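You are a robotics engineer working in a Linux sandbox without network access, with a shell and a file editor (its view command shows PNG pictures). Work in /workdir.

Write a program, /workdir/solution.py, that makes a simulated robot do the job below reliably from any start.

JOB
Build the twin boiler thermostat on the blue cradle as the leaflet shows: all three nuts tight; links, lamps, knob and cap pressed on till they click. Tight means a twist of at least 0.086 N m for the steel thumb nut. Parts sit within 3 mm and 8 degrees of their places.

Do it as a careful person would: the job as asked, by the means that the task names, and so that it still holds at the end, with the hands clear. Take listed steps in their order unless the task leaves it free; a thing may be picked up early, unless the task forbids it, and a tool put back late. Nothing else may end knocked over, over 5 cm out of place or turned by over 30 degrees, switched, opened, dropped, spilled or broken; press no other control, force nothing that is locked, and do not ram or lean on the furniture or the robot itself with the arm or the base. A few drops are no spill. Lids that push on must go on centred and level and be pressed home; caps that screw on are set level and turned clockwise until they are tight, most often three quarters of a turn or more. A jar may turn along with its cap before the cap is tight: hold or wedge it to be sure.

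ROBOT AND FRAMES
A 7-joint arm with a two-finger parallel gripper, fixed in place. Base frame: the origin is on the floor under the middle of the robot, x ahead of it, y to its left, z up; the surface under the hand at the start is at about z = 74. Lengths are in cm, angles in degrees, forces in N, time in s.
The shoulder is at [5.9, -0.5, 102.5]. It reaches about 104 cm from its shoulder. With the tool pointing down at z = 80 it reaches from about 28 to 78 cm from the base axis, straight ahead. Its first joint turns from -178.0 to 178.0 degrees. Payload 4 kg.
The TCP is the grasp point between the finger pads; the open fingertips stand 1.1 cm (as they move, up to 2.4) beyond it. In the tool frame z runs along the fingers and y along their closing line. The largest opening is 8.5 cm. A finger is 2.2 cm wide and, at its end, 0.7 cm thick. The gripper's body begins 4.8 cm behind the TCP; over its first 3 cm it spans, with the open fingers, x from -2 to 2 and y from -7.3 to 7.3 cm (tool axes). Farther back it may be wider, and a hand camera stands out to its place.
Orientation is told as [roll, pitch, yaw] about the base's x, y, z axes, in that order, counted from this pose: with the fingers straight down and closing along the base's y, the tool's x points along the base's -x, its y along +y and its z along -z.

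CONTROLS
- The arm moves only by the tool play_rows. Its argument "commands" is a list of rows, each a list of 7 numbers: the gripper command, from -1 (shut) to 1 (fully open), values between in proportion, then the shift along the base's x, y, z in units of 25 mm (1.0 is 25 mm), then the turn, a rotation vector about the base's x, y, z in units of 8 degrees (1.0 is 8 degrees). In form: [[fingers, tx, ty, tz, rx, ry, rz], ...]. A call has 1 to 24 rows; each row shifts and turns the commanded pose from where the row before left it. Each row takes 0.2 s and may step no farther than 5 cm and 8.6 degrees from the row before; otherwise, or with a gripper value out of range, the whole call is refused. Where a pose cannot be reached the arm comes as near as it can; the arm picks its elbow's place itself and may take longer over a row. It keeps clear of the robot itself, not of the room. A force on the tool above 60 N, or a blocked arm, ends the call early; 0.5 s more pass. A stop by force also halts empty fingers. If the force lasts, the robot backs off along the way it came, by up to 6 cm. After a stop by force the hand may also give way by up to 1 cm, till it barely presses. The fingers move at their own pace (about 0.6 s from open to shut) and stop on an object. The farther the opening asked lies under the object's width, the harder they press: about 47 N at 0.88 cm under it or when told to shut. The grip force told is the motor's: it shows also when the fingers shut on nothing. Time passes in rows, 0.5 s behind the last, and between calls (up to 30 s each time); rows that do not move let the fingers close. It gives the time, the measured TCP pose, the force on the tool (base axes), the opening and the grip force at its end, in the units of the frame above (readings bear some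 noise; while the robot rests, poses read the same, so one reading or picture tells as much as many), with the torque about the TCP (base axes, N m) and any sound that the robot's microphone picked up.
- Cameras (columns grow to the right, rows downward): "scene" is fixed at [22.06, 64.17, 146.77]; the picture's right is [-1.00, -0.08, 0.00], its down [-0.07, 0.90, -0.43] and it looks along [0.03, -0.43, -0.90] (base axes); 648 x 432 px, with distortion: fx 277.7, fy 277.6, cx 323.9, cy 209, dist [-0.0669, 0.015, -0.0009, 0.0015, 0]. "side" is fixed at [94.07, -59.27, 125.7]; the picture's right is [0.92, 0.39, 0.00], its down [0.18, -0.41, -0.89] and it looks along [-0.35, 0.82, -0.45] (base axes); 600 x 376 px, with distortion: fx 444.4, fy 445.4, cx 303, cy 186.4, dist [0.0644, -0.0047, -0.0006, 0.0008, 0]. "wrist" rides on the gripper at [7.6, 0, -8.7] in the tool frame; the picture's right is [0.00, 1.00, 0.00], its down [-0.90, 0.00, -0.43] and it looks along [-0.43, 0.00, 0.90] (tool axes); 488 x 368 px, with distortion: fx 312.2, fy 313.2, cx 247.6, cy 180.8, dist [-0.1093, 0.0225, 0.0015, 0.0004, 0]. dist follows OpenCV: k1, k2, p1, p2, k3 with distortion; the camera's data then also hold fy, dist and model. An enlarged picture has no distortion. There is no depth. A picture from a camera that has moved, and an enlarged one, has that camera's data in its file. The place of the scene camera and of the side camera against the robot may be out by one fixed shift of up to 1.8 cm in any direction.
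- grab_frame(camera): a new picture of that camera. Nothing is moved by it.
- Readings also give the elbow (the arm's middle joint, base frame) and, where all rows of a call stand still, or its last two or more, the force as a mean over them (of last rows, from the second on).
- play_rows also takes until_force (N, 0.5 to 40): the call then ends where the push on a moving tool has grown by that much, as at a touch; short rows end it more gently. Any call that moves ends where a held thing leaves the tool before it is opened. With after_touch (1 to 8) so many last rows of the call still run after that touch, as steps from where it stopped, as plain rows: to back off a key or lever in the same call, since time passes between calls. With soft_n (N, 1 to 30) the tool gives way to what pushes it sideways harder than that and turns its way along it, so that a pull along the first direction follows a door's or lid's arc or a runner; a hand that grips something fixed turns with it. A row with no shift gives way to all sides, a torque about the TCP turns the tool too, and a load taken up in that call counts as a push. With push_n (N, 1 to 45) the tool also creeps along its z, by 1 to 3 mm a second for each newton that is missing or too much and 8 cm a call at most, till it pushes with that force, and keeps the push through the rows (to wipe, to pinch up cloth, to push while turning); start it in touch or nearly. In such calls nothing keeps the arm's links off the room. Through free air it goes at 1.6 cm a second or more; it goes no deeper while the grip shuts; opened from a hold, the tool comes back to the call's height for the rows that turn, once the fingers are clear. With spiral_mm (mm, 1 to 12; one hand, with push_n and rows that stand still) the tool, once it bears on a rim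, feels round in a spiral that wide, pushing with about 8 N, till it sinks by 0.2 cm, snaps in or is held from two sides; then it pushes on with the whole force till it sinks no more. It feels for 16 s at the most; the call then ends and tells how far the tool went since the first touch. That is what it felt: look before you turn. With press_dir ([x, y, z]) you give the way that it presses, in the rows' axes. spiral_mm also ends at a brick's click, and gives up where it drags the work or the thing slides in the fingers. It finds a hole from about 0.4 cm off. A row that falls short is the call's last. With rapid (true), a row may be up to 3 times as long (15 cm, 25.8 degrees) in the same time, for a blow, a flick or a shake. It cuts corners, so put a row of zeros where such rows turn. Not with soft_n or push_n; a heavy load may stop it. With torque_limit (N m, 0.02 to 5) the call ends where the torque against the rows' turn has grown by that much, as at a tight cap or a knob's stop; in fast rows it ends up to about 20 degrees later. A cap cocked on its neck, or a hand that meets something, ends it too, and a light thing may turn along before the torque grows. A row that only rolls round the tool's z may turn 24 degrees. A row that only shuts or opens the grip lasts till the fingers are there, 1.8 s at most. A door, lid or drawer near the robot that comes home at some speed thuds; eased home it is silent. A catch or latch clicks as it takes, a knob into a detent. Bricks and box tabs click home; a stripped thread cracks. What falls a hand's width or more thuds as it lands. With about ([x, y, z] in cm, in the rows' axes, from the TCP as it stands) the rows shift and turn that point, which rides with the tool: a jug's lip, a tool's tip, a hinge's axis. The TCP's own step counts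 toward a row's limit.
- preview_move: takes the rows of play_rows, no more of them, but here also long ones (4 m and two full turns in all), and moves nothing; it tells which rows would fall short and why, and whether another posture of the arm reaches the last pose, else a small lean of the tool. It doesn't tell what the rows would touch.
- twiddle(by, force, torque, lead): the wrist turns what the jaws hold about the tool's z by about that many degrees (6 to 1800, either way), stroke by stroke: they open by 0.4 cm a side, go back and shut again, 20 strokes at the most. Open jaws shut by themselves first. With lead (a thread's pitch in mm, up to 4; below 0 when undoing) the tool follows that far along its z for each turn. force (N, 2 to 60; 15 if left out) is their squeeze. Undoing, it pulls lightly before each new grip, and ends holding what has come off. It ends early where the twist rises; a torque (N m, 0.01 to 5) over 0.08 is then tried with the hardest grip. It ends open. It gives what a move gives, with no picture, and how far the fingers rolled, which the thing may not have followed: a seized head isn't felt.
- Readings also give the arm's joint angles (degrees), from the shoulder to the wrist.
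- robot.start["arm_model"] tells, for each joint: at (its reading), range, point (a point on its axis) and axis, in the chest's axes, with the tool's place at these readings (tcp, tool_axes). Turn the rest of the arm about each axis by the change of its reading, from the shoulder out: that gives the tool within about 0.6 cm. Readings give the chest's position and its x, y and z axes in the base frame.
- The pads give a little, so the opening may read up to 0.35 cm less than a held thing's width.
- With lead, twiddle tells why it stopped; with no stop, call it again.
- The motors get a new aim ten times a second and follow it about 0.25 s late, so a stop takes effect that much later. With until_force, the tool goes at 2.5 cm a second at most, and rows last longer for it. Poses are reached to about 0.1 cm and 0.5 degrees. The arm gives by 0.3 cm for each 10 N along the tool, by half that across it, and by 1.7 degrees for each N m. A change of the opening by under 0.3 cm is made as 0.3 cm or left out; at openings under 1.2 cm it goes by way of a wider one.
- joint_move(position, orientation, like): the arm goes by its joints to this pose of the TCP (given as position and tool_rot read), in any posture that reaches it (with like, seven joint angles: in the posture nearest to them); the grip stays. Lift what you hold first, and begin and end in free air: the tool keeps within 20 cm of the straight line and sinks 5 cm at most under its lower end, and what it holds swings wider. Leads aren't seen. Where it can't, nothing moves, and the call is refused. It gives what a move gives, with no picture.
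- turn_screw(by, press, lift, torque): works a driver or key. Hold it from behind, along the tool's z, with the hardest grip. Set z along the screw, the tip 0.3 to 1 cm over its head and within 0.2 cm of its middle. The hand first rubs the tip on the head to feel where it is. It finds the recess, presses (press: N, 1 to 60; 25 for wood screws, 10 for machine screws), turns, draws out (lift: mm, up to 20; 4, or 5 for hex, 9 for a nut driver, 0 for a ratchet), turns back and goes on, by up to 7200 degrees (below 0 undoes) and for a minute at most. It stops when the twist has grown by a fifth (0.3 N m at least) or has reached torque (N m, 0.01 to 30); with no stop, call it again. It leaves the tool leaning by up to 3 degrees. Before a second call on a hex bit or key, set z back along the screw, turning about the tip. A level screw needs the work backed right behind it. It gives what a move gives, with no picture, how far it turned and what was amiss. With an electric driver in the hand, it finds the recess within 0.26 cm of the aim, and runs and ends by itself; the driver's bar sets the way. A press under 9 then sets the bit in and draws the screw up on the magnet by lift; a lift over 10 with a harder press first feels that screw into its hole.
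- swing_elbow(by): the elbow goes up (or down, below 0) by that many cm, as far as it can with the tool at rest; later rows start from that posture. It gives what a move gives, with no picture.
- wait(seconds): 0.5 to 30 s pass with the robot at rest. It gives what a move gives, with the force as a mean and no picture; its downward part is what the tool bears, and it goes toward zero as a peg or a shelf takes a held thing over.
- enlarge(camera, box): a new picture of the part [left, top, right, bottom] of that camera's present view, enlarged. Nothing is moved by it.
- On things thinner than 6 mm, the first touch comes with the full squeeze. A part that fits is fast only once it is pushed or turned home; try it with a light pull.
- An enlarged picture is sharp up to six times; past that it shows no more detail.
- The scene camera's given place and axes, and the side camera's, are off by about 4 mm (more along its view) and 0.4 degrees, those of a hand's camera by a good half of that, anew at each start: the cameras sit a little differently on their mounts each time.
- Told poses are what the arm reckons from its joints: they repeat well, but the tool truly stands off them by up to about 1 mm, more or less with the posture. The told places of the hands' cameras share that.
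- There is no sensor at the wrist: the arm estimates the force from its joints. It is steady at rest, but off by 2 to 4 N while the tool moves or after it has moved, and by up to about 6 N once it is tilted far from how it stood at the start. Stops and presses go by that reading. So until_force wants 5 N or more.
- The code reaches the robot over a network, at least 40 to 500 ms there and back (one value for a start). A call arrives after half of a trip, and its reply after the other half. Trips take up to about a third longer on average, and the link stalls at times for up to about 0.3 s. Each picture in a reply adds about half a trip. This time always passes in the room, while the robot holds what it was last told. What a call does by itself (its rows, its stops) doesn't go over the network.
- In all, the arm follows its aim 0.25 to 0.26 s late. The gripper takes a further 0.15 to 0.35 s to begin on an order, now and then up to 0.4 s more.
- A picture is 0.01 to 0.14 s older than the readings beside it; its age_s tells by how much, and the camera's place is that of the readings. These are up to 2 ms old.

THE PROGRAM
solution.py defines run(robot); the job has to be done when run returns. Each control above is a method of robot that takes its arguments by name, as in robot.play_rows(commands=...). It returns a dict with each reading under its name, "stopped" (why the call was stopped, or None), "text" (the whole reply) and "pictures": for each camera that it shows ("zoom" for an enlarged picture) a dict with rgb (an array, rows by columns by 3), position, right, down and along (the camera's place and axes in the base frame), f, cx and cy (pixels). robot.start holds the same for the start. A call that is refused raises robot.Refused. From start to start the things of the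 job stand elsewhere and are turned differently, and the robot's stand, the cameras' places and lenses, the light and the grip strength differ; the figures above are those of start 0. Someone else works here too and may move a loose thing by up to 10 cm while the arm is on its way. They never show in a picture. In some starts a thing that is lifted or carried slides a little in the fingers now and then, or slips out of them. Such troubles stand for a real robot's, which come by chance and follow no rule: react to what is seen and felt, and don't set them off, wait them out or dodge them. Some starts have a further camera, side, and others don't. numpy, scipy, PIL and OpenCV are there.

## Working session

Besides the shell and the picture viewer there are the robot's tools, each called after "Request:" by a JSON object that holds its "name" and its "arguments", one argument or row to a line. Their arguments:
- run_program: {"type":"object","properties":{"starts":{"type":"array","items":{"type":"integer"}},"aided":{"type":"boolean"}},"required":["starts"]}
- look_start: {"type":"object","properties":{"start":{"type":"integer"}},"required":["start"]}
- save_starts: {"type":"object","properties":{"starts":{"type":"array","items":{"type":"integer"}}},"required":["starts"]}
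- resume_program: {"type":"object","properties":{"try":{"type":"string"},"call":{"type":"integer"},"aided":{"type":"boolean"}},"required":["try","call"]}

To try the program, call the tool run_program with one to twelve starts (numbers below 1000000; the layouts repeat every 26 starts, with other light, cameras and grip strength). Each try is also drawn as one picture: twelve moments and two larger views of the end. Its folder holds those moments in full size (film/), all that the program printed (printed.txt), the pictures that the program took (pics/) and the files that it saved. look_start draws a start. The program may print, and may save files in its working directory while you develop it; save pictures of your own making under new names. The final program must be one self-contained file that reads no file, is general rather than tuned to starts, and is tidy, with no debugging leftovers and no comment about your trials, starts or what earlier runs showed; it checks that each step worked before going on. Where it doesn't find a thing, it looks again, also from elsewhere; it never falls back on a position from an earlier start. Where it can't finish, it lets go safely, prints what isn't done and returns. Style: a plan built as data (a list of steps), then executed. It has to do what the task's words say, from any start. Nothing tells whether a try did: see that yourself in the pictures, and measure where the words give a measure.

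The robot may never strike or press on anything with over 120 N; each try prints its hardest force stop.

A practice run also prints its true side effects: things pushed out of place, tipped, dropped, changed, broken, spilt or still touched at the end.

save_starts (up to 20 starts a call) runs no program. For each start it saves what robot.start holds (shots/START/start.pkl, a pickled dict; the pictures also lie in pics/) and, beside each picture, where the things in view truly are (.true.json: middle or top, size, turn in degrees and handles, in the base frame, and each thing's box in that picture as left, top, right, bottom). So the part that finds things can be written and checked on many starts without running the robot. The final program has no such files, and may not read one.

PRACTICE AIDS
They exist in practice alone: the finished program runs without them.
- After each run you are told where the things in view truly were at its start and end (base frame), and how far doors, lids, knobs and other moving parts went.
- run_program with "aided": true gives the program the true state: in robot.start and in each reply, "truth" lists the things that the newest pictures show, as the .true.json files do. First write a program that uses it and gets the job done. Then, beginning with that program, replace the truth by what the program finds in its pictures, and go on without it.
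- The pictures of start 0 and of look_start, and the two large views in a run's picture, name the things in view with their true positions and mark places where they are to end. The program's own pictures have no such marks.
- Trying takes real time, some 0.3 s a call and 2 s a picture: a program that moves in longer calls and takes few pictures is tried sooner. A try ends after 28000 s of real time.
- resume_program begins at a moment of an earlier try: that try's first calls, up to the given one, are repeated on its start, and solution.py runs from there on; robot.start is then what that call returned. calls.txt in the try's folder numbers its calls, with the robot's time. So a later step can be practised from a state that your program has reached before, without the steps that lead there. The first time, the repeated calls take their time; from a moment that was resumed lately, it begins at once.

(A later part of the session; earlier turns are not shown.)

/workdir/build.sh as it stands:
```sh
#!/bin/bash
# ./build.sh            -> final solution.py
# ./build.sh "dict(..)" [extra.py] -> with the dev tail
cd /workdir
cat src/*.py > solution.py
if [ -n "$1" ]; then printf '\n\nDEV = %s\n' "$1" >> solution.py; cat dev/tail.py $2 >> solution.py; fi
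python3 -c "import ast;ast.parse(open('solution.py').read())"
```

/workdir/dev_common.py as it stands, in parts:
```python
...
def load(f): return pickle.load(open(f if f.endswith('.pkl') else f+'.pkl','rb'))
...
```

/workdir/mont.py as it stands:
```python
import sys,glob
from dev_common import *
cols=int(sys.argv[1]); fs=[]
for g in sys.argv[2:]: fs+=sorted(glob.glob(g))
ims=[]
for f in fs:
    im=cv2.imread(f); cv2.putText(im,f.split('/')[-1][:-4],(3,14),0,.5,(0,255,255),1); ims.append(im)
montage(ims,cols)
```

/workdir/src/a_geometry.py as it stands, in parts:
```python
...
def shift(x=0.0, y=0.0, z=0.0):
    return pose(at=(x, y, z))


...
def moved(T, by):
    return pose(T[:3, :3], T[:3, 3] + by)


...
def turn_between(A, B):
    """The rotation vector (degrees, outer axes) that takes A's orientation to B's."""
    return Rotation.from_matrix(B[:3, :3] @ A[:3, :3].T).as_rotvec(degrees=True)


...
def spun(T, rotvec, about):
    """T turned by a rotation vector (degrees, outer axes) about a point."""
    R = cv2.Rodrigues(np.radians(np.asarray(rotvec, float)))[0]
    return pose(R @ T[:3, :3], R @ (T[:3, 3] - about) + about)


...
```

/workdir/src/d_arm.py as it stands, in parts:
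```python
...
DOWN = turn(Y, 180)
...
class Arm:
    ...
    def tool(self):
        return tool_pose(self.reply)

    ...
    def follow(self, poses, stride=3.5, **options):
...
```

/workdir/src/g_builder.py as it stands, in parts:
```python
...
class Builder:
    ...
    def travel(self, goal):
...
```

```bash
cd /workdir && cat src/g_builder.py
```

```text
# ---------------------------------------------------------------------------------------------
# Doing the steps
# ---------------------------------------------------------------------------------------------
SURVEY = [(8, 55, -10), (42, 55, -10), (76, 55, -10), (80, 72, 5), (55, 72, 5), (28, 72, 5), (2, 72, 5)]
TILES = [(0, 0.03, 0.575, 0.6), (0.425, 0.03, 1, 0.6)]
Hold = namedtuple("Hold", "thing grip width")


class Builder:
    def __init__(self, robot):
        self.arm = Arm(robot)
        self.eye = Eye(self.arm)
        self.things, self.built, self.hold, self.bench = [], {}, None, None

    def others(self, *things):
        return bodies(self.things, things + (self.hold[:1] if self.hold else ()))

    def loose(self, name=None):
        return [t for t in self.things if t.kind.pinches and not t.built_in and name in (None, t.name)]

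    # ----- Moving --------------------------------------------------------------------------

    def travel(self, goal):
        arm, movers = self.arm, [(hand_shape(round(max(self.arm.opening, self.arm.width), 1)), np.eye(4))]
        if self.hold:
            movers.append((self.hold.thing.shape, inv(self.hold.grip)))
        stopped = arm.follow(route(arm.aim, goal, movers, self.others()))
        self.check_hold()
        if stopped or distance(arm.tool, goal) > 1:
            raise Trouble(f"the arm did not arrive ({stopped})")

    def check_hold(self):
        if self.hold and self.arm.width < self.hold.width - 0.42:
            thing, self.hold = self.hold.thing, None
            self.things.remove(thing)
            raise Trouble(f"the {thing.name} slipped out of the fingers")

    # ----- Looking -------------------------------------------------------------------------

    def survey(self):
        """Looks over the whole bench, and takes stock."""
        shots = []
        self.arm.opening = OPEN
        for bearing, radius, lean in SURVEY:
            self.travel(self.eye.viewpoint(bearing, radius, TABLE + 44, lean))
            shots += [self.eye.shoot(box) for box in [(0, 0, 1, 1)] + TILES]
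        if not self.things:
            self.eye.calibrate(shots[::3])
        self.take_stock([self.eye.develop(shot) for shot in shots])

    def take_stock(self, sights):
        """Drops the things that aren't where they were, and adds the missing ones that show."""
        for thing in [t for t in self.things if not t.built_in and t.name != "leaflet"]:
            views = best_views(thing.shape, thing.pose, sights)
            fit = fit_pose(thing.shape, thing.pose, views, Leeway([0.15] * 3 + [0.5] * 3), self.others(thing))
            if fit.shown > 0.6 and fit.quality < FOUND + 0.1:
                self.things.remove(thing)
        for thing, sight in itertools.product(self.things, sights):
            strike_off(sight, thing)
        for fallen, (name, kind) in itertools.product((False, True), KINDS.items()):
            for _ in range(kind.count - sum(t.name == name for t in self.things)):
                matches = find(name, sights, self.things, fallen)
                if not matches or matches[0].quality < FOUND:
                    break
                thing = Thing(name, matches[0].pose)
                self.place_model(thing, matches[0].pose, next((t.pose for t in self.things if t.name == "tray"), thing.pose))
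                self.things.append(thing)
                for sight in sights:
                    strike_off(sight, thing)

    def place_model(self, thing, T, model):
        """Takes over a measured pose, laid level if it nearly is, and turned like the model."""
        level = levelled(thing.name, T, [t for t in self.things if t is not thing])
        thing.pose = like(thing.name, T if level is None else level, model)
        return level is not None

    def relocate(self, thing):
        """Measures a loose thing anew from where the hand is, and tells if it is there."""
        sight, others = self.eye.look_at(thing.shape, thing.pose, 1.5), self.others(thing)
        lean = 1.0 if levelled(thing.name, thing.pose, self.things) is not None else 4.0
        fit = find_pose(thing.shape, thing.pose, [sight], Leeway([0.35, 0.35, 0.2, lean, lean, 5]), others)
        if fit.quality < 0.5:
            return False
        if self.place_model(thing, fit.pose, thing.pose):
            flat = fit_pose(thing.shape, thing.pose, [sight], Leeway([0.3, 0.3, 0.03, 0.02, 0.02, 3]), others)
            thing.pose = like(thing.name, flat.pose, thing.pose)
        return True

    def examine(self, thing):
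        """Looks at a loose thing from above, to tell which way it lies."""
        x, y, _ = thing.middle - SHOULDER
        self.arm.opening = OPEN
        lean = float(np.clip(1.5 * (np.hypot(x, y) - 68), 0, 30))
        height = 24 + 0.5 * thing.shape.radius
        self.travel(self.eye.viewpoint(heading([x, y]), np.hypot(x, y) - 2 - height * np.tan(np.radians(lean)),
                                       thing.middle[2] + height, lean))
        sight, rest = self.eye.look_at(thing.shape, thing.pose, 3), [t for t in self.things if t is not thing]
        for other in rest:
            strike_off(sight, other)
        matches = find(thing.name, [sight], rest, thing.pose[2, 2] < 0.9, thing.middle)
        if not matches or matches[0].quality < FOUND:
            self.things.remove(thing)
            self.take_stock([self.eye.develop(self.eye.shoot())])
            raise Trouble(f"the {thing.name} is not where it was")
        self.place_model(thing, matches[0].pose, thing.pose)
        thing.examined = True

    def measure_hold(self):
        """Measures how the thing lies in the fingers."""
        thing, grip, width = self.hold
        T = self.arm.tool @ inv(grip)
        sight, axes = self.eye.look_at(thing.shape, T), self.arm.tool[:3, :3]
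        stay = fit_pose(thing.shape, T, [sight], Leeway([0.15, 0.05, 0.1, 0.5, 1.0, 1.0], axes), self.others())
        slid = find_pose(thing.shape, T, [sight], Leeway([0.5, 0.1, 0.5, 2, 10, 4], axes), self.others())
        fit = slid if slid.support > stay.support + 0.08 else stay
        self.hold = Hold(thing, inv(like(thing.name, fit.pose, T) if not thing.kind.fold else fit.pose) @ self.arm.tool, width)
        return fit

    def measure_holder(self, holder):
        """Measures what a thing is to go on, from the posture in which it will be put there."""
        group = [t for t in self.things if t.built_in] if holder.built_in else [holder]
        main = next(t for name in ("hood", "plate", "cradle", holder.name) for t in group if t.name == name)
        held = [(self.hold.thing.shape, self.arm.tool @ inv(self.hold.grip))] if self.hold else []
        for body, moving, leeway in ((main, group, [0.2, 0.2, 0.06, 0.1, 0.1, 0.5]), (holder, [holder], [0.05, 0.05, 0.03, 0.2, 0.2, 1])):
            sight, others = self.eye.look_at(body.shape, body.pose), self.others(body) + held
            fit = (find_pose if body is main else fit_pose)(body.shape, body.pose, [sight], Leeway(leeway), others)
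            if fit.support < 0.35:
                raise Trouble(f"the {body.name} does not show where it should")
            change = fit.pose @ inv(body.pose)
            for thing in moving:
                thing.pose = change @ thing.pose
            if holder is main:
                break

    # ----- Taking and putting --------------------------------------------------------------

    def way_out(self, thing):
        """How far a thing must rise to be free."""
        return max([0] + [t.pose[2, 3] + t.shape.high[2] - lowest(thing.shape, thing.pose) for t in self.things
                          if t is not thing and gap((thing.shape, thing.pose), (t.shape, t.pose)) < -0.15]) + 1.5

    def choose_grip(self, thing, seat):
        choice = (np.inf,)
        if seat:
            prospects = Prospects(thing, self.things, seat, [])
            choice = prospects.best_grip(self.way_out(thing), thing.shunned)
        if choice[0] > REGRIP + 3:
            prospects = Prospects(thing, self.things, seat, stations(thing, self.things, self.bench))
            choice = prospects.best_grip(self.way_out(thing), thing.shunned)
        return choice[1:]

    def take(self, thing, seat):
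        """Takes hold of a thing in a way that suits the seat, and lifts it."""
        arm = self.arm
        for _ in range(4):
            if thing.pose[2, 2] < 0.9 and not thing.examined:
                self.examine(thing)
            grip, width = self.choose_grip(thing, seat)
            if grip is None:
                raise Trouble(f"the {thing.name} cannot be taken where it lies")
            planned, arm.opening = thing.pose @ grip, width + SPARE
            self.travel(planned @ shift(z=-5))
            if not self.relocate(thing):
                self.examine(thing)
            elif (distance(thing.pose @ grip, planned) < 1.0
                  and np.isfinite(crowding(thing.pose @ grip, width, self.others(thing), 1.5))):
                break
        else:
            raise Trouble(f"the {thing.name} is hard to make out")
        tool = thing.pose @ grip
        arm.follow([tool @ shift(z=-2.5)])
        if arm.follow([tool], stride=0.5, until_force=9):
            arm.follow([tool @ shift(z=-5)])
            thing.examined = False
            raise Trouble(f"the fingers met something on their way to the {thing.name}")
        arm.settle(tool, 0.07)
        arm.grip(width - 0.9)
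        if abs(arm.width - width + 0.1) > 0.32:
            arm.grip(width + SPARE)
            arm.follow([tool @ shift(z=-5)])
            thing.examined = False
            raise Trouble(f"the fingers did not close on the {thing.name} as they should")
        self.hold = Hold(thing, inv(thing.pose) @ tool @ shift(*(inv(tool) @ arm.tool)[:3, 3] * [1, 0, 1]), width)
        arm.follow([moved(tool, self.way_out(thing) * Z)], stride=1.0)
        self.check_hold()

    def bring(self, seat):
        """Carries the held thing over the seat, or over a place on the way to it, and lines it up."""
        thing, arm = self.hold.thing, self.arm
        for _ in range(3):
            cost, place, T = Prospects(thing, self.things, seat, []).best_place(*self.hold[1:]) if seat else (np.inf, None, None)
            if cost > REGRIP + 3:
                detours = stations(thing, self.things, self.bench)
                cost, place, T = Prospects(thing, self.things, seat, detours).best_place(*self.hold[1:])
            if place is None:
                raise Trouble(f"there is no place for the {thing.name} as it is held")
            self.travel(moved(T, (place.stroke + 1.5) * Z) @ self.hold.grip)
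            if place.holder:
                on_holder = inv(place.holder.pose) @ T
                self.measure_holder(place.holder)
                T = place.holder.pose @ on_holder
            self.measure_hold()
            if np.isfinite(crowding(T @ self.hold.grip, self.hold.width, self.others(), place.stroke)):
                arm.settle(moved(T, (place.stroke + 0.35) * Z) @ self.hold.grip)
                return place, T
        raise Trouble(f"the {thing.name} keeps shifting in the fingers")

    def height_over(self, T):
        return (self.arm.tool @ inv(self.hold.grip))[2, 3] - T[2, 3]

    def lower(self, T, stroke):
        """Lowers the held thing till it touches, and tells how far above the pose T it has stopped."""
        arm = self.arm
        for height, stride in ((stroke - 0.5, 0.15), (0.3, 0.5), (-0.35, 0.12)):
            if 0 < self.height_over(T) - height and height > -0.36:
                if arm.follow([moved(arm.aim, (height - self.height_over(T)) * Z)], stride, until_force=7):
                    break
        self.check_hold()
        return self.height_over(T)

    def let_go(self, T):
        thing, _, width = self.hold
        self.arm.grip(width + 0.7)
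        thing.pose, self.hold = T, None
        self.arm.follow([self.arm.aim @ shift(z=-5)], stride=1.5)

    def move(self, thing, seat):
        """Takes a thing to its seat, by way of other places if it has to be taken anew."""
        for _ in range(4):
            self.take(thing, seat)
            place, T = self.bring(seat)
            left = self.lower(T, place.stroke)
            if place is seat:
                return T, left
            self.let_go(T)
            if seat is None:
                return T, left
        raise Trouble(f"the {thing.name} could not be turned the right way")

    def do(self, step):
        holder = self.built[step.holder]
        seat = Place(holder.pose @ step.seat, step.stroke, LEAN[step.finish], holder=holder)
        if not self.loose(step.part):
            self.survey()
        if not self.loose(step.part):
            raise Trouble(f"no {step.part} is to be seen")
        thing = min(self.loose(step.part), key=lambda t: norm(t.middle - holder.middle))
        T, left = self.move(thing, seat)
        self.finish(step, T, left)
        self.let_go(T)
        thing.pose, thing.built_in, self.built[step.label] = like(thing.name, T, seat.pose), True, thing

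    def finish(self, step, T, left):
        pass

    def begin(self):
        self.survey()
        cradle = self.built["cradle"] = next(t for t in self.things if t.name == "cradle")
        cradle.built_in = True
        self.bench = cv2.convexHull(np.vstack([apply(t.pose, t.shape.points)[:, :2] for t in self.things]).astype(np.float32))


def run(robot):
    builder = Builder(robot)
    builder.begin()
    for step in PLAN:
        builder.do(step)
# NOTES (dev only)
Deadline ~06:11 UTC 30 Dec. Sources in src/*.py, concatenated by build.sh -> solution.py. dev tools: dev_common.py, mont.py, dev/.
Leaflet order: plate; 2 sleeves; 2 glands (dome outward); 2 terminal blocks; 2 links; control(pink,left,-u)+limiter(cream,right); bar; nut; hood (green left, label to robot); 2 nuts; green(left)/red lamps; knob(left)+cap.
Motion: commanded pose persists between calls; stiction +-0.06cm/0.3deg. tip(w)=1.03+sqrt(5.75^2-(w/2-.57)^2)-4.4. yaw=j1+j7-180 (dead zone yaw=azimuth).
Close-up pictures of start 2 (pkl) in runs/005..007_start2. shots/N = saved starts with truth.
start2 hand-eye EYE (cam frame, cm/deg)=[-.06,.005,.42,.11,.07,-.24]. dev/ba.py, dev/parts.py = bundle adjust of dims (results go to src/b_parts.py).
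enlarge reply has NO arm readings. run_program output costs ~1.4k tokens per start: ALWAYS try one start before a batch.
```

Request:
{"name": "run_program", "arguments": {
  "starts": [2]
}}

```text
start 2: the program ran to its end; ended at 65 s after 32 calls; force stops 0; side effects: none; picture: runs/012_start2/film.png
truly, at the start (base frame, cm): back plate middle [18.1, 42.8, 77.7], turned -3.0 degrees; brass immersion sleeve middle [7.2, 71.6, 77.0], turned 71.0 degrees; brass immersion sleeve middle [33.6, 20.7, 77.0], turned -66.0 degrees; control thermostat middle [46.4, 40.2, 75.7], turned 80.0 degrees; safety limiter middle [44.5, 48.3, 76.1], turned -164.0 degrees; clamp bar middle [4.2, 53.8, 74.4], turned 149.0 degrees; terminal block middle [51.7, 20.4, 75.7], turned -45.0 degrees; cable gland middle [59.2, 12.9, 75.4], turned -45.0 degrees; terminal block middle [55.2, 16.9, 75.7], turned -45.0 degrees; cable gland middle [63.1, 9.0, 75.4], turned -45.0 degrees; housing hood middle [65.5, 21.0, 76.8], turned -45.0 degrees; link plug middle [47.1, 15.8, 75.1], turned -45.0 degrees; link plug middle [50.6, 12.3, 75.1], turned -45.0 degrees; steel thumb nut middle [44.8, 11.4, 74.9], turned -45.0 degrees; steel thumb nut middle [48.7, 7.6, 74.9], turned -45.0 degrees; steel thumb nut middle [52.6, 3.7, 74.9], turned -45.0 degrees
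truly, at the end (base frame, cm): back plate middle [18.1, 42.8, 77.7], turned -3.0 degrees; brass immersion sleeve middle [7.2, 71.6, 77.0], turned 71.0 degrees; brass immersion sleeve middle [33.6, 20.7, 77.0], turned -66.0 degrees; control thermostat middle [46.4, 40.2, 75.7], turned 80.0 degrees; safety limiter middle [44.5, 48.3, 76.1], turned -164.0 degrees; clamp bar middle [4.2, 53.8, 74.4], turned 149.0 degrees; terminal block middle [51.7, 20.4, 75.7], turned -45.0 degrees; cable gland middle [59.2, 12.9, 75.4], turned -45.0 degrees; terminal block middle [55.2, 16.9, 75.7], turned -45.0 degrees; cable gland middle [63.1, 9.0, 75.4], turned -45.0 degrees; housing hood middle [65.5, 21.0, 76.8], turned -45.0 degrees; link plug middle [47.1, 15.8, 75.1], turned -45.0 degrees; link plug middle [50.6, 12.3, 75.1], turned -45.0 degrees; steel thumb nut middle [44.8, 11.4, 74.9], turned -45.0 degrees; steel thumb nut middle [48.7, 7.6, 74.9], turned -45.0 degrees; steel thumb nut middle [52.6, 3.7, 74.9], turned -45.0 degrees
 return _wrapit(obj, method, *args, **kwds)
    result = getattr(arr, method)(*args, **kwds)
numpy._core._exceptions._UFuncOutputCastingError: Cannot cast ufunc 'multiply' output from dtype('float64') to dtype('bool') with casting rule 'same_kind'

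real 59 s, calls 32
```

```bash
cd /workdir && cut -c1-260 runs/012_start2/log.txt | tail -70
```

```text
   find rack (False,) [0.68, 0.68, 0.56] [24.79 59.99 77.11] [ 0. -0.  1.]
   find leaflet (False,) [0.53, 0.48, 0.47] [63.75 51.27 87.32] [ 0.   -0.01  1.  ]
   find hood (False,) [0.78, 0.78, 0.78] [65.33 20.99 76.87] [0. 0. 1.]
   find plate (False,) [0.81, 0.81, 0.64] [17.89 42.7  77.63] [ 0. -0.  1.]
   find control (False,) [0.58, 0.45, 0.4] [46.16 40.16 75.81] [-1.   -0.02 -0.02]
   find limiter (False,) [0.67, 0.64, 0.52] [44.34 48.23 76.03] [-0.01  1.    0.05]
   find bar (False,) [0.87, 0.84, 0.13] [ 4.03 53.78 74.32] [ 0.   -0.01  1.  ]
   find sleeve (False,) [0.75, 0.72, 0.39] [33.49 20.84 77.21] [0.01 0.01 1.  ]
   find sleeve (False,) [0.72, 0.39, 0.39] [ 6.99 71.57 77.08] [-0. -0.  1.]
   find knob (False,) [0.7, 0.7, 0.69] [55.89  7.91 75.4 ] [-0. -0.  1.]
   find link (False,) [0.74, 0.71] [46.93 15.91 75.14] [-0.  0.  1.]
   find link (False,) [0.71, 0.7] [50.44 12.35 75.15] [0.   0.01 1.  ]
   find terminal (False,) [0.58, 0.52, 0.34] [51.51 20.48 75.75] [-0.  0.  1.]
   find terminal (False,) [0.52, 0.34, 0.17] [55.05 16.94 75.73] [ 0. -0.  1.]
   find gland (False,) [0.53, 0.53, 0.36] [62.95  9.06 75.43] [0. 0. 1.]
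   find gland (False,) [0.53, 0.36, 0.34] [59.09 12.93 75.39] [ 0. -0.  1.]
   find green lamp (False,) [0.69, 0.57, 0.55] [16.32 68.43 80.9 ] [ 0. -0.  1.]
   find red lamp (False,) [0.77, 0.45, 0.44] [19.1  65.76 79.83] [ 0. -0.  1.]
   find cap (False,) [0.51, 0.25, 0.22] [59.29  1.42 75.28] [0. 0. 1.]
   find nut (False,) [0.76, 0.68, 0.61] [48.56  7.64 74.82] [0. 0. 1.]
   find nut (False,) [0.68, 0.61, 0.13] [44.67 11.54 74.87] [-0.  0.  1.]
   find nut (False,) [0.61, 0.18, 0.13] [52.45  3.76 74.91] [-0. -0.  1.]
STATE 0 call 29
> do back plate (46s)
 > move plate (46s)
  > take plate (46s)
   > choose_grip plate (46s)
   #30 play 24  t62 [38.22, 41.39, 88.18] F [0.9, 1.5, -1.6] M [-0.08, 0.28, 0.04] w 6.84 0.1 j3 -17 joints allow a turn about the tool's z of: [170.0, -280.0]
   #31 play 9  t64 [17.92, 42.71, 81.25] F [0.9, 0.1, 0.8] M [-0.09, 0.1, 0.06] w 6.81 0.0 j3 -15 joints allow a turn about the tool's z of: [140.0, -310.0]
   > relocate plate (58s)
    f001 plate q0.84 s0.82 v0.84 [ 0.04  0.04  0.   -0.06  0.1  -0.07]
    f002 plate q0.83 s0.80 v0.84 [ 0.01 -0.    0.   -0.    0.    0.02]
Traceback (most recent call last):
  File "solution.py", line 1686, in run
    try: _run(Spy(robot))
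         ~~~~^^^^^^^^^^^^
  File "solution.py", line 1607, in run
    builder.do(step)
    ~~~~~~~~~~^^^^^^
  File "solution.py", line 1673, in do
    return _do(self, step, *a)
  File "solution.py", line 1634, in g
    try: r = f(self, *a, **k)
             ~^^^^^^^^^^^^^^^
  File "solution.py", line 1588, in do
    T, left = self.move(thing, seat)
              ~~~~~~~~~^^^^^^^^^^^^^
  File "solution.py", line 1634, in g
    try: r = f(self, *a, **k)
             ~^^^^^^^^^^^^^^^
  File "solution.py", line 1570, in move
    self.take(thing, seat)
    ~~~~~~~~~^^^^^^^^^^^^^
  File "solution.py", line 1634, in g
    try: r = f(self, *a, **k)
             ~^^^^^^^^^^^^^^^
  File "solution.py", line 1503, in take
    if not self.relocate(thing):
           ~~~~~~~~~~~~~^^^^^^^
  File "solution.py", line 1637, in g
    if isinstance(r, (float, bool, np.floating, np.bool_)): log('=', name, np.round(r, 2))
                                                                           ~~~~~~~~^^^^^^
numpy._core._exceptions._UFuncOutputCastingError: Cannot cast ufunc 'multiply' output from dtype('float64') to dtype('bool') with casting rule 'same_kind'
```

```bash
cd /workdir && sed -i "s/log('=', name, np.round(r, 2))/log('=', name, round(float(r), 2))/" dev/tail.py && ./build.sh "dict(stop=7,keep=1,state='/workdir/runs/012_start2/state_0.pkl',first=0)" && tail -3 runs/012_start2/calls.txt | cut -c1-200; sed -n 27,31p runs/012_start2/calls.txt | cut -c1-200
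```

```text
30 62.0 s play_rows
31 64.5 s play_rows
32 64.8 s enlarge
27 33.2 s enlarge
28 33.6 s enlarge
29 34.0 s enlarge
30 62.0 s play_rows
31 64.5 s play_rows
```

Request:
{"name": "resume_program", "arguments": {
  "try": "012_start2",
  "call": 29
}}

```text
start 2: the program ran to its end; ended at 57 s after 12 calls; force stops 0; side effects: tw plate is still touched; picture: runs/013_start2/film.png
truly, at the start (base frame, cm): back plate middle [18.1, 42.8, 77.7], turned -3.0 degrees; brass immersion sleeve middle [7.2, 71.6, 77.0], turned 71.0 degrees; brass immersion sleeve middle [33.6, 20.7, 77.0], turned -66.0 degrees; control thermostat middle [46.4, 40.2, 75.7], turned 80.0 degrees; safety limiter middle [44.5, 48.3, 76.1], turned -164.0 degrees; clamp bar middle [4.2, 53.8, 74.4], turned 149.0 degrees; terminal block middle [51.7, 20.4, 75.7], turned -45.0 degrees; cable gland middle [59.2, 12.9, 75.4], turned -45.0 degrees; terminal block middle [55.2, 16.9, 75.7], turned -45.0 degrees; cable gland middle [63.1, 9.0, 75.4], turned -45.0 degrees; housing hood middle [65.5, 21.0, 76.8], turned -45.0 degrees; link plug middle [47.1, 15.8, 75.1], turned -45.0 degrees; link plug middle [50.6, 12.3, 75.1], turned -45.0 degrees; steel thumb nut middle [44.8, 11.4, 74.9], turned -45.0 degrees; steel thumb nut middle [48.7, 7.6, 74.9], turned -45.0 degrees; steel thumb nut middle [52.6, 3.7, 74.9], turned -45.0 degrees
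truly, at the end (base frame, cm): back plate middle [41.7, 34.7, 85.9], turned -45.0 degrees; brass immersion sleeve middle [7.2, 71.6, 77.0], turned 71.0 degrees; brass immersion sleeve middle [33.6, 20.7, 77.0], turned -66.0 degrees; control thermostat middle [46.4, 40.2, 75.7], turned 80.0 degrees; safety limiter middle [44.5, 48.3, 76.1], turned -164.0 degrees; clamp bar middle [4.2, 53.8, 74.4], turned 149.0 degrees; terminal block middle [51.7, 20.4, 75.7], turned -45.0 degrees; cable gland middle [59.2, 12.9, 75.4], turned -45.0 degrees; terminal block middle [55.2, 16.9, 75.7], turned -45.0 degrees; cable gland middle [63.1, 9.0, 75.4], turned -45.0 degrees; housing hood middle [65.5, 21.0, 76.8], turned -45.0 degrees; link plug middle [47.1, 15.8, 75.1], turned -45.0 degrees; link plug middle [50.6, 12.3, 75.1], turned -45.0 degrees; steel thumb nut middle [44.8, 11.4, 74.9], turned -45.0 degrees; steel thumb nut middle [48.7, 7.6, 74.9], turned -45.0 degrees; steel thumb nut middle [52.6, 3.7, 74.9], turned -45.0 degrees
^^^
  File "solution.py", line 1540, in bring
    self.measure_holder(place.holder)
    ~~~~~~~~~~~~~~~~~~~^^^^^^^^^^^^^^
  File "solution.py", line 1634, in g
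    try: r = f(self, *a, **k)
             ~^^^^^^^^^^^^^^^
  File "solution.py", line 1468, in measure_holder
    raise Trouble(f"the {body.name} does not show where it should")
<run_path>.Trouble: the cradle does not show where it should

real 31 s, calls 41
```

```bash
cd /workdir && grep -v '^  File\|^    [a-z~^]' runs/013_start2/log.txt | cut -c1-220 | head -40; python3 mont.py 2 'runs/013_start2/f*.jpg'
```

```text
STATE 0 call 29
> do back plate (16s)
 > move plate (16s)
  > take plate (16s)
   > choose_grip plate (16s)
   #30 play 24  t40 [38.19, 41.36, 88.16] F [1.4, 0.5, -0.8] M [0.01, 0.19, 0.07] w 6.81 0.0 j3 -18 joints allow a turn about the tool's z of: [170.0, -280.0]
   #31 play 9  t43 [17.91, 42.71, 81.26] F [0.9, 0.5, 0.0] M [0.03, 0.27, 0.04] w 6.81 0.1 j3 -15 joints allow a turn about the tool's z of: [140.0, -310.0]
   > relocate plate (21s)
   = relocate 1.0
   #33 play 1  t45 [17.99, 42.77, 78.68] F [-0.9, 0.9, 0.5] M [-0.16, 0.01, 0.15] w 6.84 0.2 j3 -14 joints allow a turn about the tool's z of: [140.0, -310.0]
   #34 play 6 {'until_force': 9} t47 [18.02, 42.8, 76.19] F [0.2, 0.3, 0.2] M [-0.05, 0.07, 0.19] w 6.81 0.0 j3 -13 joints allow a turn about the tool's z of: [150.0, -310.0]
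   #35 play 1  t48 [17.88, 42.77, 76.34] F [1.6, 1.6, -1.7] M [-0.26, 0.28, 0.07] w 6.81 0.1 j3 -13 joints allow a turn about the tool's z of: [140.0, -310.0]
   #36 play 1  t49 [17.98, 42.72, 76.17] F [-1.1, 1.0, 0.9] M [-0.22, -0.1, 0.09] w 6.81 0.1 j3 -13 joints allow a turn about the tool's z of: [140.0, -310.0]
   #37 play 1  t50 [17.94, 42.81, 76.27] F [0.5, 0.5, -1.0] M [-0.14, 0.13, 0.0] w 6.81 0.0 j3 -13 joints allow a turn about the tool's z of: [140.0, -310.0]
   #38 play 2  t51 [17.93, 42.76, 76.27] F [0.1, 0.5, -1.6] M [-0.11, 0.11, 0.06] w 5.8 50.6 j3 -13 mean force: [-0.08, 0.6, -0.65] joints allow a turn about the tool's z of: [140.0, -310.0]
   #39 play 2  t53 [18.01, 42.73, 77.66] F [0.7, 1.3, -3.3] M [-0.21, 0.12, 0.01] w 5.8 50.0 j3 -14 joints allow a turn about the tool's z of: [140.0, -310.0]
  > bring (27s)
   #40 play 13  t56 [41.69, 34.71, 84.45] F [-0.4, 0.6, -1.6] M [-0.17, -0.04, 0.05] w 5.8 50.3 j3 -5 joints allow a turn about the tool's z of: [140.0, -320.0]
   > measure_holder cradle (30s)
    ! measure_holder the cradle does not show where it should
   ! bring the cradle does not show where it should
  ! move the cradle does not show where it should
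 ! do the cradle does not show where it should
Traceback (most recent call last):
<run_path>.Trouble: the cradle does not show where it should
```

View /workdir/v.png

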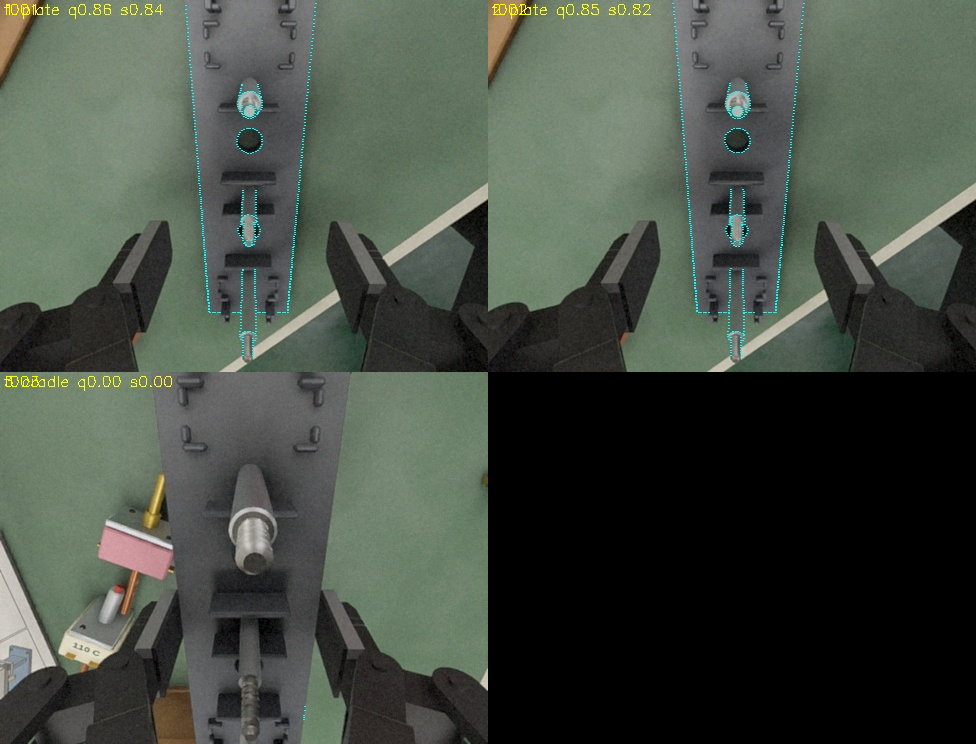

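```bash
cd /workdir && cat > dev/x5.py <<'EOF'

def extra(b):
    arm = b.arm; dice = np.random.default_rng(0)
    H = b.built['cradle'].pose @ shift(0, 0, 16) @ DOWN
    b.travel(H)
    out = []
    for trial in range(24):
        T = moved(spun(H, dice.normal(0, 2, 3), H[:3, 3]), dice.normal(0, 1, 3))
        mode = 'ABCD'[trial % 4]
        arm.follow([moved(T, 1.5 * Z)]); arm.follow([T], stride=0.5)
        errs = []
        for k in range(4):
            lack, twist = T[:3, 3] - arm.tool[:3, 3], turn_between(arm.tool, T)
            errs.append(np.r_[lack, twist])
            if k == 3: break
            g = dict(A=1, B=.5, C=0, D=1)[mode]
            aim = moved(spun(arm.aim, g * twist, arm.aim[:3, 3]), g * lack)
            if mode == 'D': arm.follow([moved(aim, 0.6 * Z), aim], stride=0.3)
            else: arm.follow([aim])
        out.append((mode, errs))
    pickle.dump(out, open('x5.pkl', 'wb'))
EOF
./build.sh "dict(stop=0,state='/workdir/runs/012_start2/state_0.pkl',first=0)" dev/x5.py
```

```text
(no output)
```

Request:
{"name": "resume_program", "arguments": {
  "try": "012_start2",
  "call": 29
}}

```text
start 2: the program ran to its end; ended at 188 s after 122 calls; force stops 0; side effects: none; picture: runs/014_start2/film.png
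truly, at the start (base frame, cm): back plate middle [18.1, 42.8, 77.7], turned -3.0 degrees; brass immersion sleeve middle [7.2, 71.6, 77.0], turned 71.0 degrees; brass immersion sleeve middle [33.6, 20.7, 77.0], turned -66.0 degrees; control thermostat middle [46.4, 40.2, 75.7], turned 80.0 degrees; safety limiter middle [44.5, 48.3, 76.1], turned -164.0 degrees; clamp bar middle [4.2, 53.8, 74.4], turned 149.0 degrees; terminal block middle [51.7, 20.4, 75.7], turned -45.0 degrees; cable gland middle [59.2, 12.9, 75.4], turned -45.0 degrees; terminal block middle [55.2, 16.9, 75.7], turned -45.0 degrees; cable gland middle [63.1, 9.0, 75.4], turned -45.0 degrees; housing hood middle [65.5, 21.0, 76.8], turned -45.0 degrees; link plug middle [47.1, 15.8, 75.1], turned -45.0 degrees; link plug middle [50.6, 12.3, 75.1], turned -45.0 degrees; steel thumb nut middle [44.8, 11.4, 74.9], turned -45.0 degrees; steel thumb nut middle [48.7, 7.6, 74.9], turned -45.0 degrees; steel thumb nut middle [52.6, 3.7, 74.9], turned -45.0 degrees
truly, at the end (base frame, cm): back plate middle [18.1, 42.8, 77.7], turned -3.0 degrees; brass immersion sleeve middle [7.2, 71.6, 77.0], turned 71.0 degrees; brass immersion sleeve middle [33.6, 20.7, 77.0], turned -66.0 degrees; control thermostat middle [46.4, 40.2, 75.7], turned 80.0 degrees; safety limiter middle [44.5, 48.3, 76.1], turned -164.0 degrees; clamp bar middle [4.2, 53.8, 74.4], turned 149.0 degrees; terminal block middle [51.7, 20.4, 75.7], turned -45.0 degrees; cable gland middle [59.2, 12.9, 75.4], turned -45.0 degrees; terminal block middle [55.2, 16.9, 75.7], turned -45.0 degrees; cable gland middle [63.1, 9.0, 75.4], turned -45.0 degrees; housing hood middle [65.5, 21.0, 76.8], turned -45.0 degrees; link plug middle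 [47.1, 15.8, 75.1], turned -45.0 degrees; link plug middle [50.6, 12.3, 75.1], turned -45.0 degrees; steel thumb nut middle [44.8, 11.4, 74.9], turned -45.0 degrees; steel thumb nut middle [48.7, 7.6, 74.9], turned -45.0 degrees; steel thumb nut middle [52.6, 3.7, 74.9], turned -45.0 degrees
real 86 s, calls 151
```

```bash
cd /workdir && python3 -c "
import pickle,numpy as np,glob
np.set_printoptions(precision=2,suppress=True,linewidth=200)
o=pickle.load(open(sorted(glob.glob('runs/*/x5.pkl'))[-1],'rb'))
for m in 'ABCD':
    E=np.array([e for k,e in o if k==m]); print(m,'rms xy',np.sqrt((E[...,:2]**2).sum(-1).mean(0)),'z',np.sqrt((E[...,2]**2).mean(0)),'rot',np.sqrt((E[...,3:]**2).sum(-1).mean(0)))
    for e in E[:2]: print('  ',*[x for x in e])
print(np.array([e[0] for k,e in o]).mean(0),np.array([e[0] for k,e in o]).std(0))
"
```

```text
A rms xy [0.04 0.06 0.05 0.07] z [0.29 0.05 0.08 0.06] rot [0.28 0.33 0.37 0.32]
   [ 0.    0.   -0.01  0.04 -0.2  -0.18] [ 0.    0.   -0.01 -0.03 -0.13 -0.08] [-0.03  0.    0.1   0.24  0.3   0.42] [ 0.06  0.   -0.02 -0.03 -0.13 -0.08]
   [ 0.05  0.    0.09  0.32 -0.01 -0.14] [ 0.02  0.04  0.05 -0.32 -0.21 -0.13] [-0.    0.01 -0.07 -0.17  0.21 -0.13] [-0.02 -0.01  0.05  0.25  0.06  0.36]
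B rms xy [0.05 0.04 0.06 0.04] z [0.32 0.14 0.1  0.04] rot [0.35 0.26 0.27 0.26]
   [ 0.04 -0.02  0.06  0.05  0.22 -0.15] [ 0.02  0.    0.07 -0.02  0.15 -0.15] [-0.01  0.05 -0.08 -0.17 -0.27 -0.06] [ 0.02  0.01 -0.01 -0.17 -0.27 -0.16]
   [-0.01  0.    0.14  0.1  -0.28 -0.36] [-0.01  0.    0.12  0.1  -0.28 -0.26] [ 0.06 -0.02  0.02 -0.25  0.22  0.13] [-0.03  0.03 -0.02  0.24  0.    0.14]
C rms xy [0.04 0.04 0.04 0.04] z [0.32 0.31 0.31 0.31] rot [0.25 0.23 0.23 0.23]
   [ 0.02 -0.01  0.12 -0.11  0.05 -0.27] [ 0.02 -0.01  0.09 -0.11  0.05 -0.27] [ 0.02 -0.01  0.1  -0.11  0.05 -0.27] [ 0.02 -0.01  0.1  -0.11  0.05 -0.27]
   [ 0.   -0.01  0.15  0.17 -0.02 -0.19] [-0.01 -0.01  0.12  0.1   0.05 -0.19] [-0.01 -0.01  0.12  0.1   0.05 -0.19] [-0.01 -0.    0.12  0.17 -0.02 -0.19]
D rms xy [0.05 0.07 0.05 0.03] z [0.34 0.04 0.04 0.03] rot [0.37 0.31 0.36 0.38]
   [ 0.03  0.02  0.06  0.26 -0.04 -0.34] [ 0.03  0.01  0.02 -0.1   0.18  0.17] [-0.    0.    0.03  0.11 -0.46  0.15] [-0.01  0.02 -0.04 -0.17  0.25 -0.33]
   [ 0.04  0.05  0.22  0.3  -0.29 -0.24] [-0.01 -0.03 -0.07 -0.2  -0.09  0.19] [ 0.02  0.02  0.07 -0.06  0.2  -0.1 ] [-0.02 -0.    0.   -0.06  0.2  -0.1 ]
[ 0.02  0.02  0.28  0.14 -0.08 -0.14] [0.02 0.03 0.15 0.15 0.13 0.12]
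```

```bash
cd /workdir && python3 -c "
import pickle,numpy as np,glob
np.set_printoptions(precision=2,suppress=True,linewidth=200)
o=pickle.load(open(sorted(glob.glob('runs/*/x5.pkl'))[-1],'rb'))
for k,e in o: print(k,np.array(e)[:,2],np.array(e)[0,:2])
"; sed -n 30,50p runs/014_start2/log.txt | cut -c1-120
```

```text
A [-0.01 -0.01  0.1  -0.02] [0. 0.]
B [ 0.06  0.07 -0.08 -0.01] [ 0.04 -0.02]
C [0.12 0.09 0.1  0.1 ] [ 0.02 -0.01]
D [ 0.06  0.02  0.03 -0.04] [0.03 0.02]
A [ 0.09  0.05 -0.07  0.05] [0.05 0.  ]
B [ 0.14  0.12  0.02 -0.02] [-0.01  0.  ]
C [0.15 0.12 0.12 0.12] [ 0.   -0.01]
D [ 0.22 -0.07  0.07  0.  ] [0.04 0.05]
A [ 0.23 -0.1   0.15 -0.12] [0.04 0.  ]
B [ 0.24  0.09  0.12 -0.02] [0.   0.03]
C [0.28 0.23 0.24 0.24] [0.04 0.03]
D [ 0.27 -0.01 -0.02  0.01] [ 0.02 -0.01]
A [ 0.25  0.06 -0.06  0.05] [ 0.02 -0.06]
B [0.32 0.09 0.14 0.04] [-0.   -0.02]
C [0.38 0.35 0.35 0.35] [0.03 0.  ]
D [ 0.35 -0.06  0.05 -0.04] [-0.04  0.06]
A [ 0.36 -0.02 -0.01  0.01] [0.02 0.05]
B [0.36 0.18 0.08 0.08] [0.04 0.01]
C [0.36 0.36 0.36 0.36] [-0.03  0.05]
D [0.41 0.01 0.   0.02] [0.01 0.01]
A [ 0.5  -0.02 -0.01 -0.04] [-0.01  0.  ]
B [0.54 0.22 0.13 0.03] [0.01 0.1 ]
C [0.49 0.49 0.48 0.49] [0.02 0.05]
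D [ 0.53 -0.01  0.    0.04] [0.03 0.04]
#59 play 1  t74 [42.15, 34.9, 90.24] F [-0.7, 1.1, 1.5] M [-0.13, -0.03, 0.15] w 8.53 0.1 j3 -48 joints allow a turn abo
#60 play 1  t75 [42.08, 34.92, 90.34] F [0.9, 0.0, 0.8] M [-0.07, 0.18, 0.11] w 8.53 0.1 j3 -48 joints allow a turn abou
#61 play 1  t76 [42.17, 34.87, 90.38] F [1.0, -0.1, 0.1] M [-0.07, 0.11, -0.01] w 8.53 0.1 j3 -48 joints allow a turn ab
#62 play 1  t77 [43.07, 33.41, 92.93] F [0.4, 0.1, -1.4] M [0.01, 0.13, 0.08] w 8.53 0.0 j3 -51 joints allow a turn abou
#63 play 4  t78 [43.09, 33.44, 91.36] F [0.0, 0.5, 0.8] M [0.0, -0.02, 0.17] w 8.53 0.0 j3 -51 joints allow a turn about
#64 play 1  t80 [43.1, 33.44, 91.39] F [0.0, 0.4, 0.8] M [0.01, 0.0, 0.16] w 8.53 0.1 j3 -51 mean force: [-0.06, 0.46, 0
#65 play 1  t80 [43.1, 33.44, 91.39] F [-0.1, 0.4, 0.7] M [-0.02, 0.01, 0.17] w 8.53 0.0 j3 -51 mean force: [-0.04, 0.44
#66 play 1  t81 [43.1, 33.43, 91.39] F [-0.1, 0.5, 0.7] M [-0.02, -0.01, 0.15] w 8.53 0.0 j3 -51 mean force: [-0.04, 0.4
#67 play 2  t83 [41.28, 36.13, 93.32] F [-0.4, -0.4, -2.0] M [0.06, -0.05, -0.1] w 8.53 0.1 j3 -53 joints allow a turn a
#68 play 4  t84 [41.24, 36.1, 91.74] F [0.2, 0.6, 2.2] M [-0.18, 0.06, 0.07] w 8.53 0.1 j3 -52 joints allow a turn about
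#69 play 5  t86 [41.29, 36.18, 92.03] F [0.2, 0.1, 0.5] M [0.0, 0.08, 0.15] w 8.53 0.0 j3 -52 joints allow a turn about 
#70 play 4  t88 [41.26, 36.13, 91.89] F [0.3, 0.7, 0.9] M [-0.08, 0.1, 0.16] w 8.53 0.1 j3 -52 joints allow a turn about
#71 play 5  t89 [41.3, 36.15, 91.96] F [0.0, -0.5, -0.1] M [0.04, 0.09, 0.1] w 8.53 0.1 j3 -52 joints allow a turn about
#72 play 1  t90 [40.34, 34.68, 91.99] F [0.5, 0.2, -0.4] M [-0.01, 0.22, 0.05] w 8.53 0.1 j3 -53 joints allow a turn abo
#73 play 4  t92 [40.35, 34.68, 90.43] F [0.2, 1.2, 1.3] M [-0.2, -0.02, 0.21] w 8.53 0.0 j3 -52 joints allow a turn abou
#74 play 1  t93 [40.44, 34.69, 90.76] F [0.0, 0.6, -0.7] M [0.02, 0.02, 0.01] w 8.53 0.0 j3 -53 joints allow a turn abou
#75 play 1  t94 [40.32, 34.61, 90.51] F [0.1, 0.4, -0.8] M [0.11, 0.14, 0.11] w 8.53 0.1 j3 -52 joints allow a turn abou
#76 play 1  t95 [40.43, 34.77, 90.78] F [-0.4, -0.2, -1.9] M [0.17, -0.04, -0.08] w 8.53 0.0 j3 -53 joints allow a turn 
#77 play 1  t96 [42.29, 33.49, 90.67] F [-0.6, 0.8, 0.2] M [-0.19, 0.03, 0.08] w 8.53 0.1 j3 -49 joints allow a turn abo
#78 play 4  t97 [42.29, 33.47, 89.1] F [-0.6, 0.2, 0.3] M [-0.1, -0.11, 0.15] w 8.53 0.1 j3 -48 joints allow a turn abou
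#79 play 1  t98 [42.33, 33.46, 89.25] F [0.5, 0.1, -0.8] M [-0.06, 0.04, 0.11] w 8.53 0.0 j3 -49 joints allow a turn abo
```

```bash
cd /workdir && grep -o '#[0-9]* \|j3 [-0-9]*\|z of.*' runs/014_start2/log.txt | paste - - - | awk 'NR<12 || NR%10==0' ; grep '#' runs/012_start2/log.txt | cut -c1-200 | head; python3 - <<'EOF'
import pickle
S=pickle.load(open('/workdir/shots/0/start.pkl','rb'))
print(S['arm_model'])
EOF
```

```text
#30 	j3 -50	z of: [320.0, -130.0]
#31 	j3 -50	z of: [320.0, -130.0]
#32 	j3 -51	z of: [320.0, -130.0]
#33 	j3 -50	z of: [320.0, -130.0]
#34 	j3 -50	z of: [320.0, -130.0]
#35 	j3 -50	z of: [320.0, -130.0]
#36 	j3 -50	z of: [320.0, -130.0]
#37 	j3 -53	z of: [320.0, -140.0]
#38 	j3 -52	z of: [320.0, -140.0]
#39 	j3 -52	z of: [320.0, -140.0]
#40 	j3 -52	z of: [320.0, -140.0]
#49 	j3 -51	z of: [310.0, -130.0]
#59 	j3 -48	z of: [310.0, -130.0]
#69 	j3 -52	z of: [310.0, -130.0]
#79 	j3 -49	z of: [320.0, -130.0]
#89 	j3 -53	z of: [320.0, -140.0]
#99 	j3 -50	z of: [320.0, -130.0]
#109 	j3 -51	z of: [310.0, -130.0]
#119 	j3 -50	z of: [320.0, -140.0]
#129 	j3 -51	z of: [320.0, -130.0]
#139 	j3 -49	z of: [320.0, -140.0]
#149 	j3 -48	z of: [310.0, -130.0]
  #1 play 24  t6 [55.63, 7.0, 107.55] F [-0.4, 2.4, -2.0] M [-0.35, 0.02, -0.22] w 8.53 0.1 j3 -15 joints allow a turn about the tool's z of: [180.0, -230.0]
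  #2 play 1  t6 [55.62, 6.99, 107.56] F [0.0, 2.6, -1.9] M [-0.4, 0.08, -0.23] w 8.53 0.1 j3 -15 mean force: [-0.05, 2.58, -1.93] joints allow a turn about the tool's z of: [180.0, -230.0]
  #6 play 12  t11 [43.23, 33.53, 107.54] F [1.1, 0.8, -1.6] M [-0.06, 0.1, 0.05] w 8.53 0.1 j3 -28 joints allow a turn about the tool's z of: [180.0, -230.0]
  #10 play 12  t15 [18.13, 48.55, 107.52] F [0.0, 1.9, -0.4] M [-0.2, 0.1, 0.07] w 8.53 0.1 j3 -42 joints allow a turn about the tool's z of: [170.0, -230.0]
  #14 play 9  t19 [18.15, 68.86, 106.65] F [-0.1, 2.2, -2.4] M [-0.16, 0.05, -0.06] w 8.53 0.1 j3 -35 joints allow a turn about the tool's z of: [200.0, -210.0]
  #18 play 13  t24 [46.15, 57.25, 106.63] F [0.1, 2.0, -2.8] M [-0.12, -0.03, -0.11] w 8.53 0.1 j3 -30 joints allow a turn about the tool's z of: [200.0, -210.0]
  #22 play 13  t28 [67.78, 32.77, 106.58] F [0.3, 1.8, -0.7] M [-0.24, 0.2, -0.22] w 8.53 0.0 j3 -26 joints allow a turn about the tool's z of: [200.0, -210.0]
  #26 play 13  t33 [75.93, 2.4, 106.64] F [0.6, 1.5, -1.7] M [-0.18, 0.05, -0.15] w 8.53 0.0 j3 -20 joints allow a turn about the tool's z of: [200.0, -210.0]
   #30 play 24  t62 [38.22, 41.39, 88.18] F [0.9, 1.5, -1.6] M [-0.08, 0.28, 0.04] w 6.84 0.1 j3 -17 joints allow a turn about the tool's z of: [170.0, -280.0]
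   #31 play 9  t64 [17.92, 42.71, 81.25] F [0.9, 0.1, 0.8] M [-0.09, 0.1, 0.06] w 6.81 0.0 j3 -15 joints allow a turn about the tool's z of: [140.0, -310.0]
{'at': [-15.63, 19.38, -43.72, 93.89, 13.86, 72.0, 148.96], 'range': [[-175.0, 175.0], [-126.0, 126.0], [-175.0, 175.0], [2.0, 145.0], [-175.0, 175.0], [-117.0, 117.0], [-175.0, 175.0]], 'point': [[6.0, 0.0, -12.84], [5.85, -0.52, 0.0], [12.4, -3.01, 19.85], [18.85, -4.34, 39.84], [35.65, 6.36, 33.66], [44.32, 11.54, 30.45], [44.39, 11.62, 13.71]], 'axis': [[0.0, 0.0, 1.0], [0.2695, 0.963, 0.0], [-0.3195, 0.0894, -0.9434], [-0.4331, 0.8717, 0.2293], [-0.8192, -0.4868, 0.3033], [-0.5106, 0.8598, 0.001], [-0.0046, -0.0039, 1.0]], 'slides': [False, False, False, False, False, False, False], 'tcp': [44.45, 11.67, -0.5], 'tool_axes': [[-1.0, 0.0058, -0.0046], [0.0058, 1.0, 0.004], [0.0046, 0.0039, -1.0]]}
```

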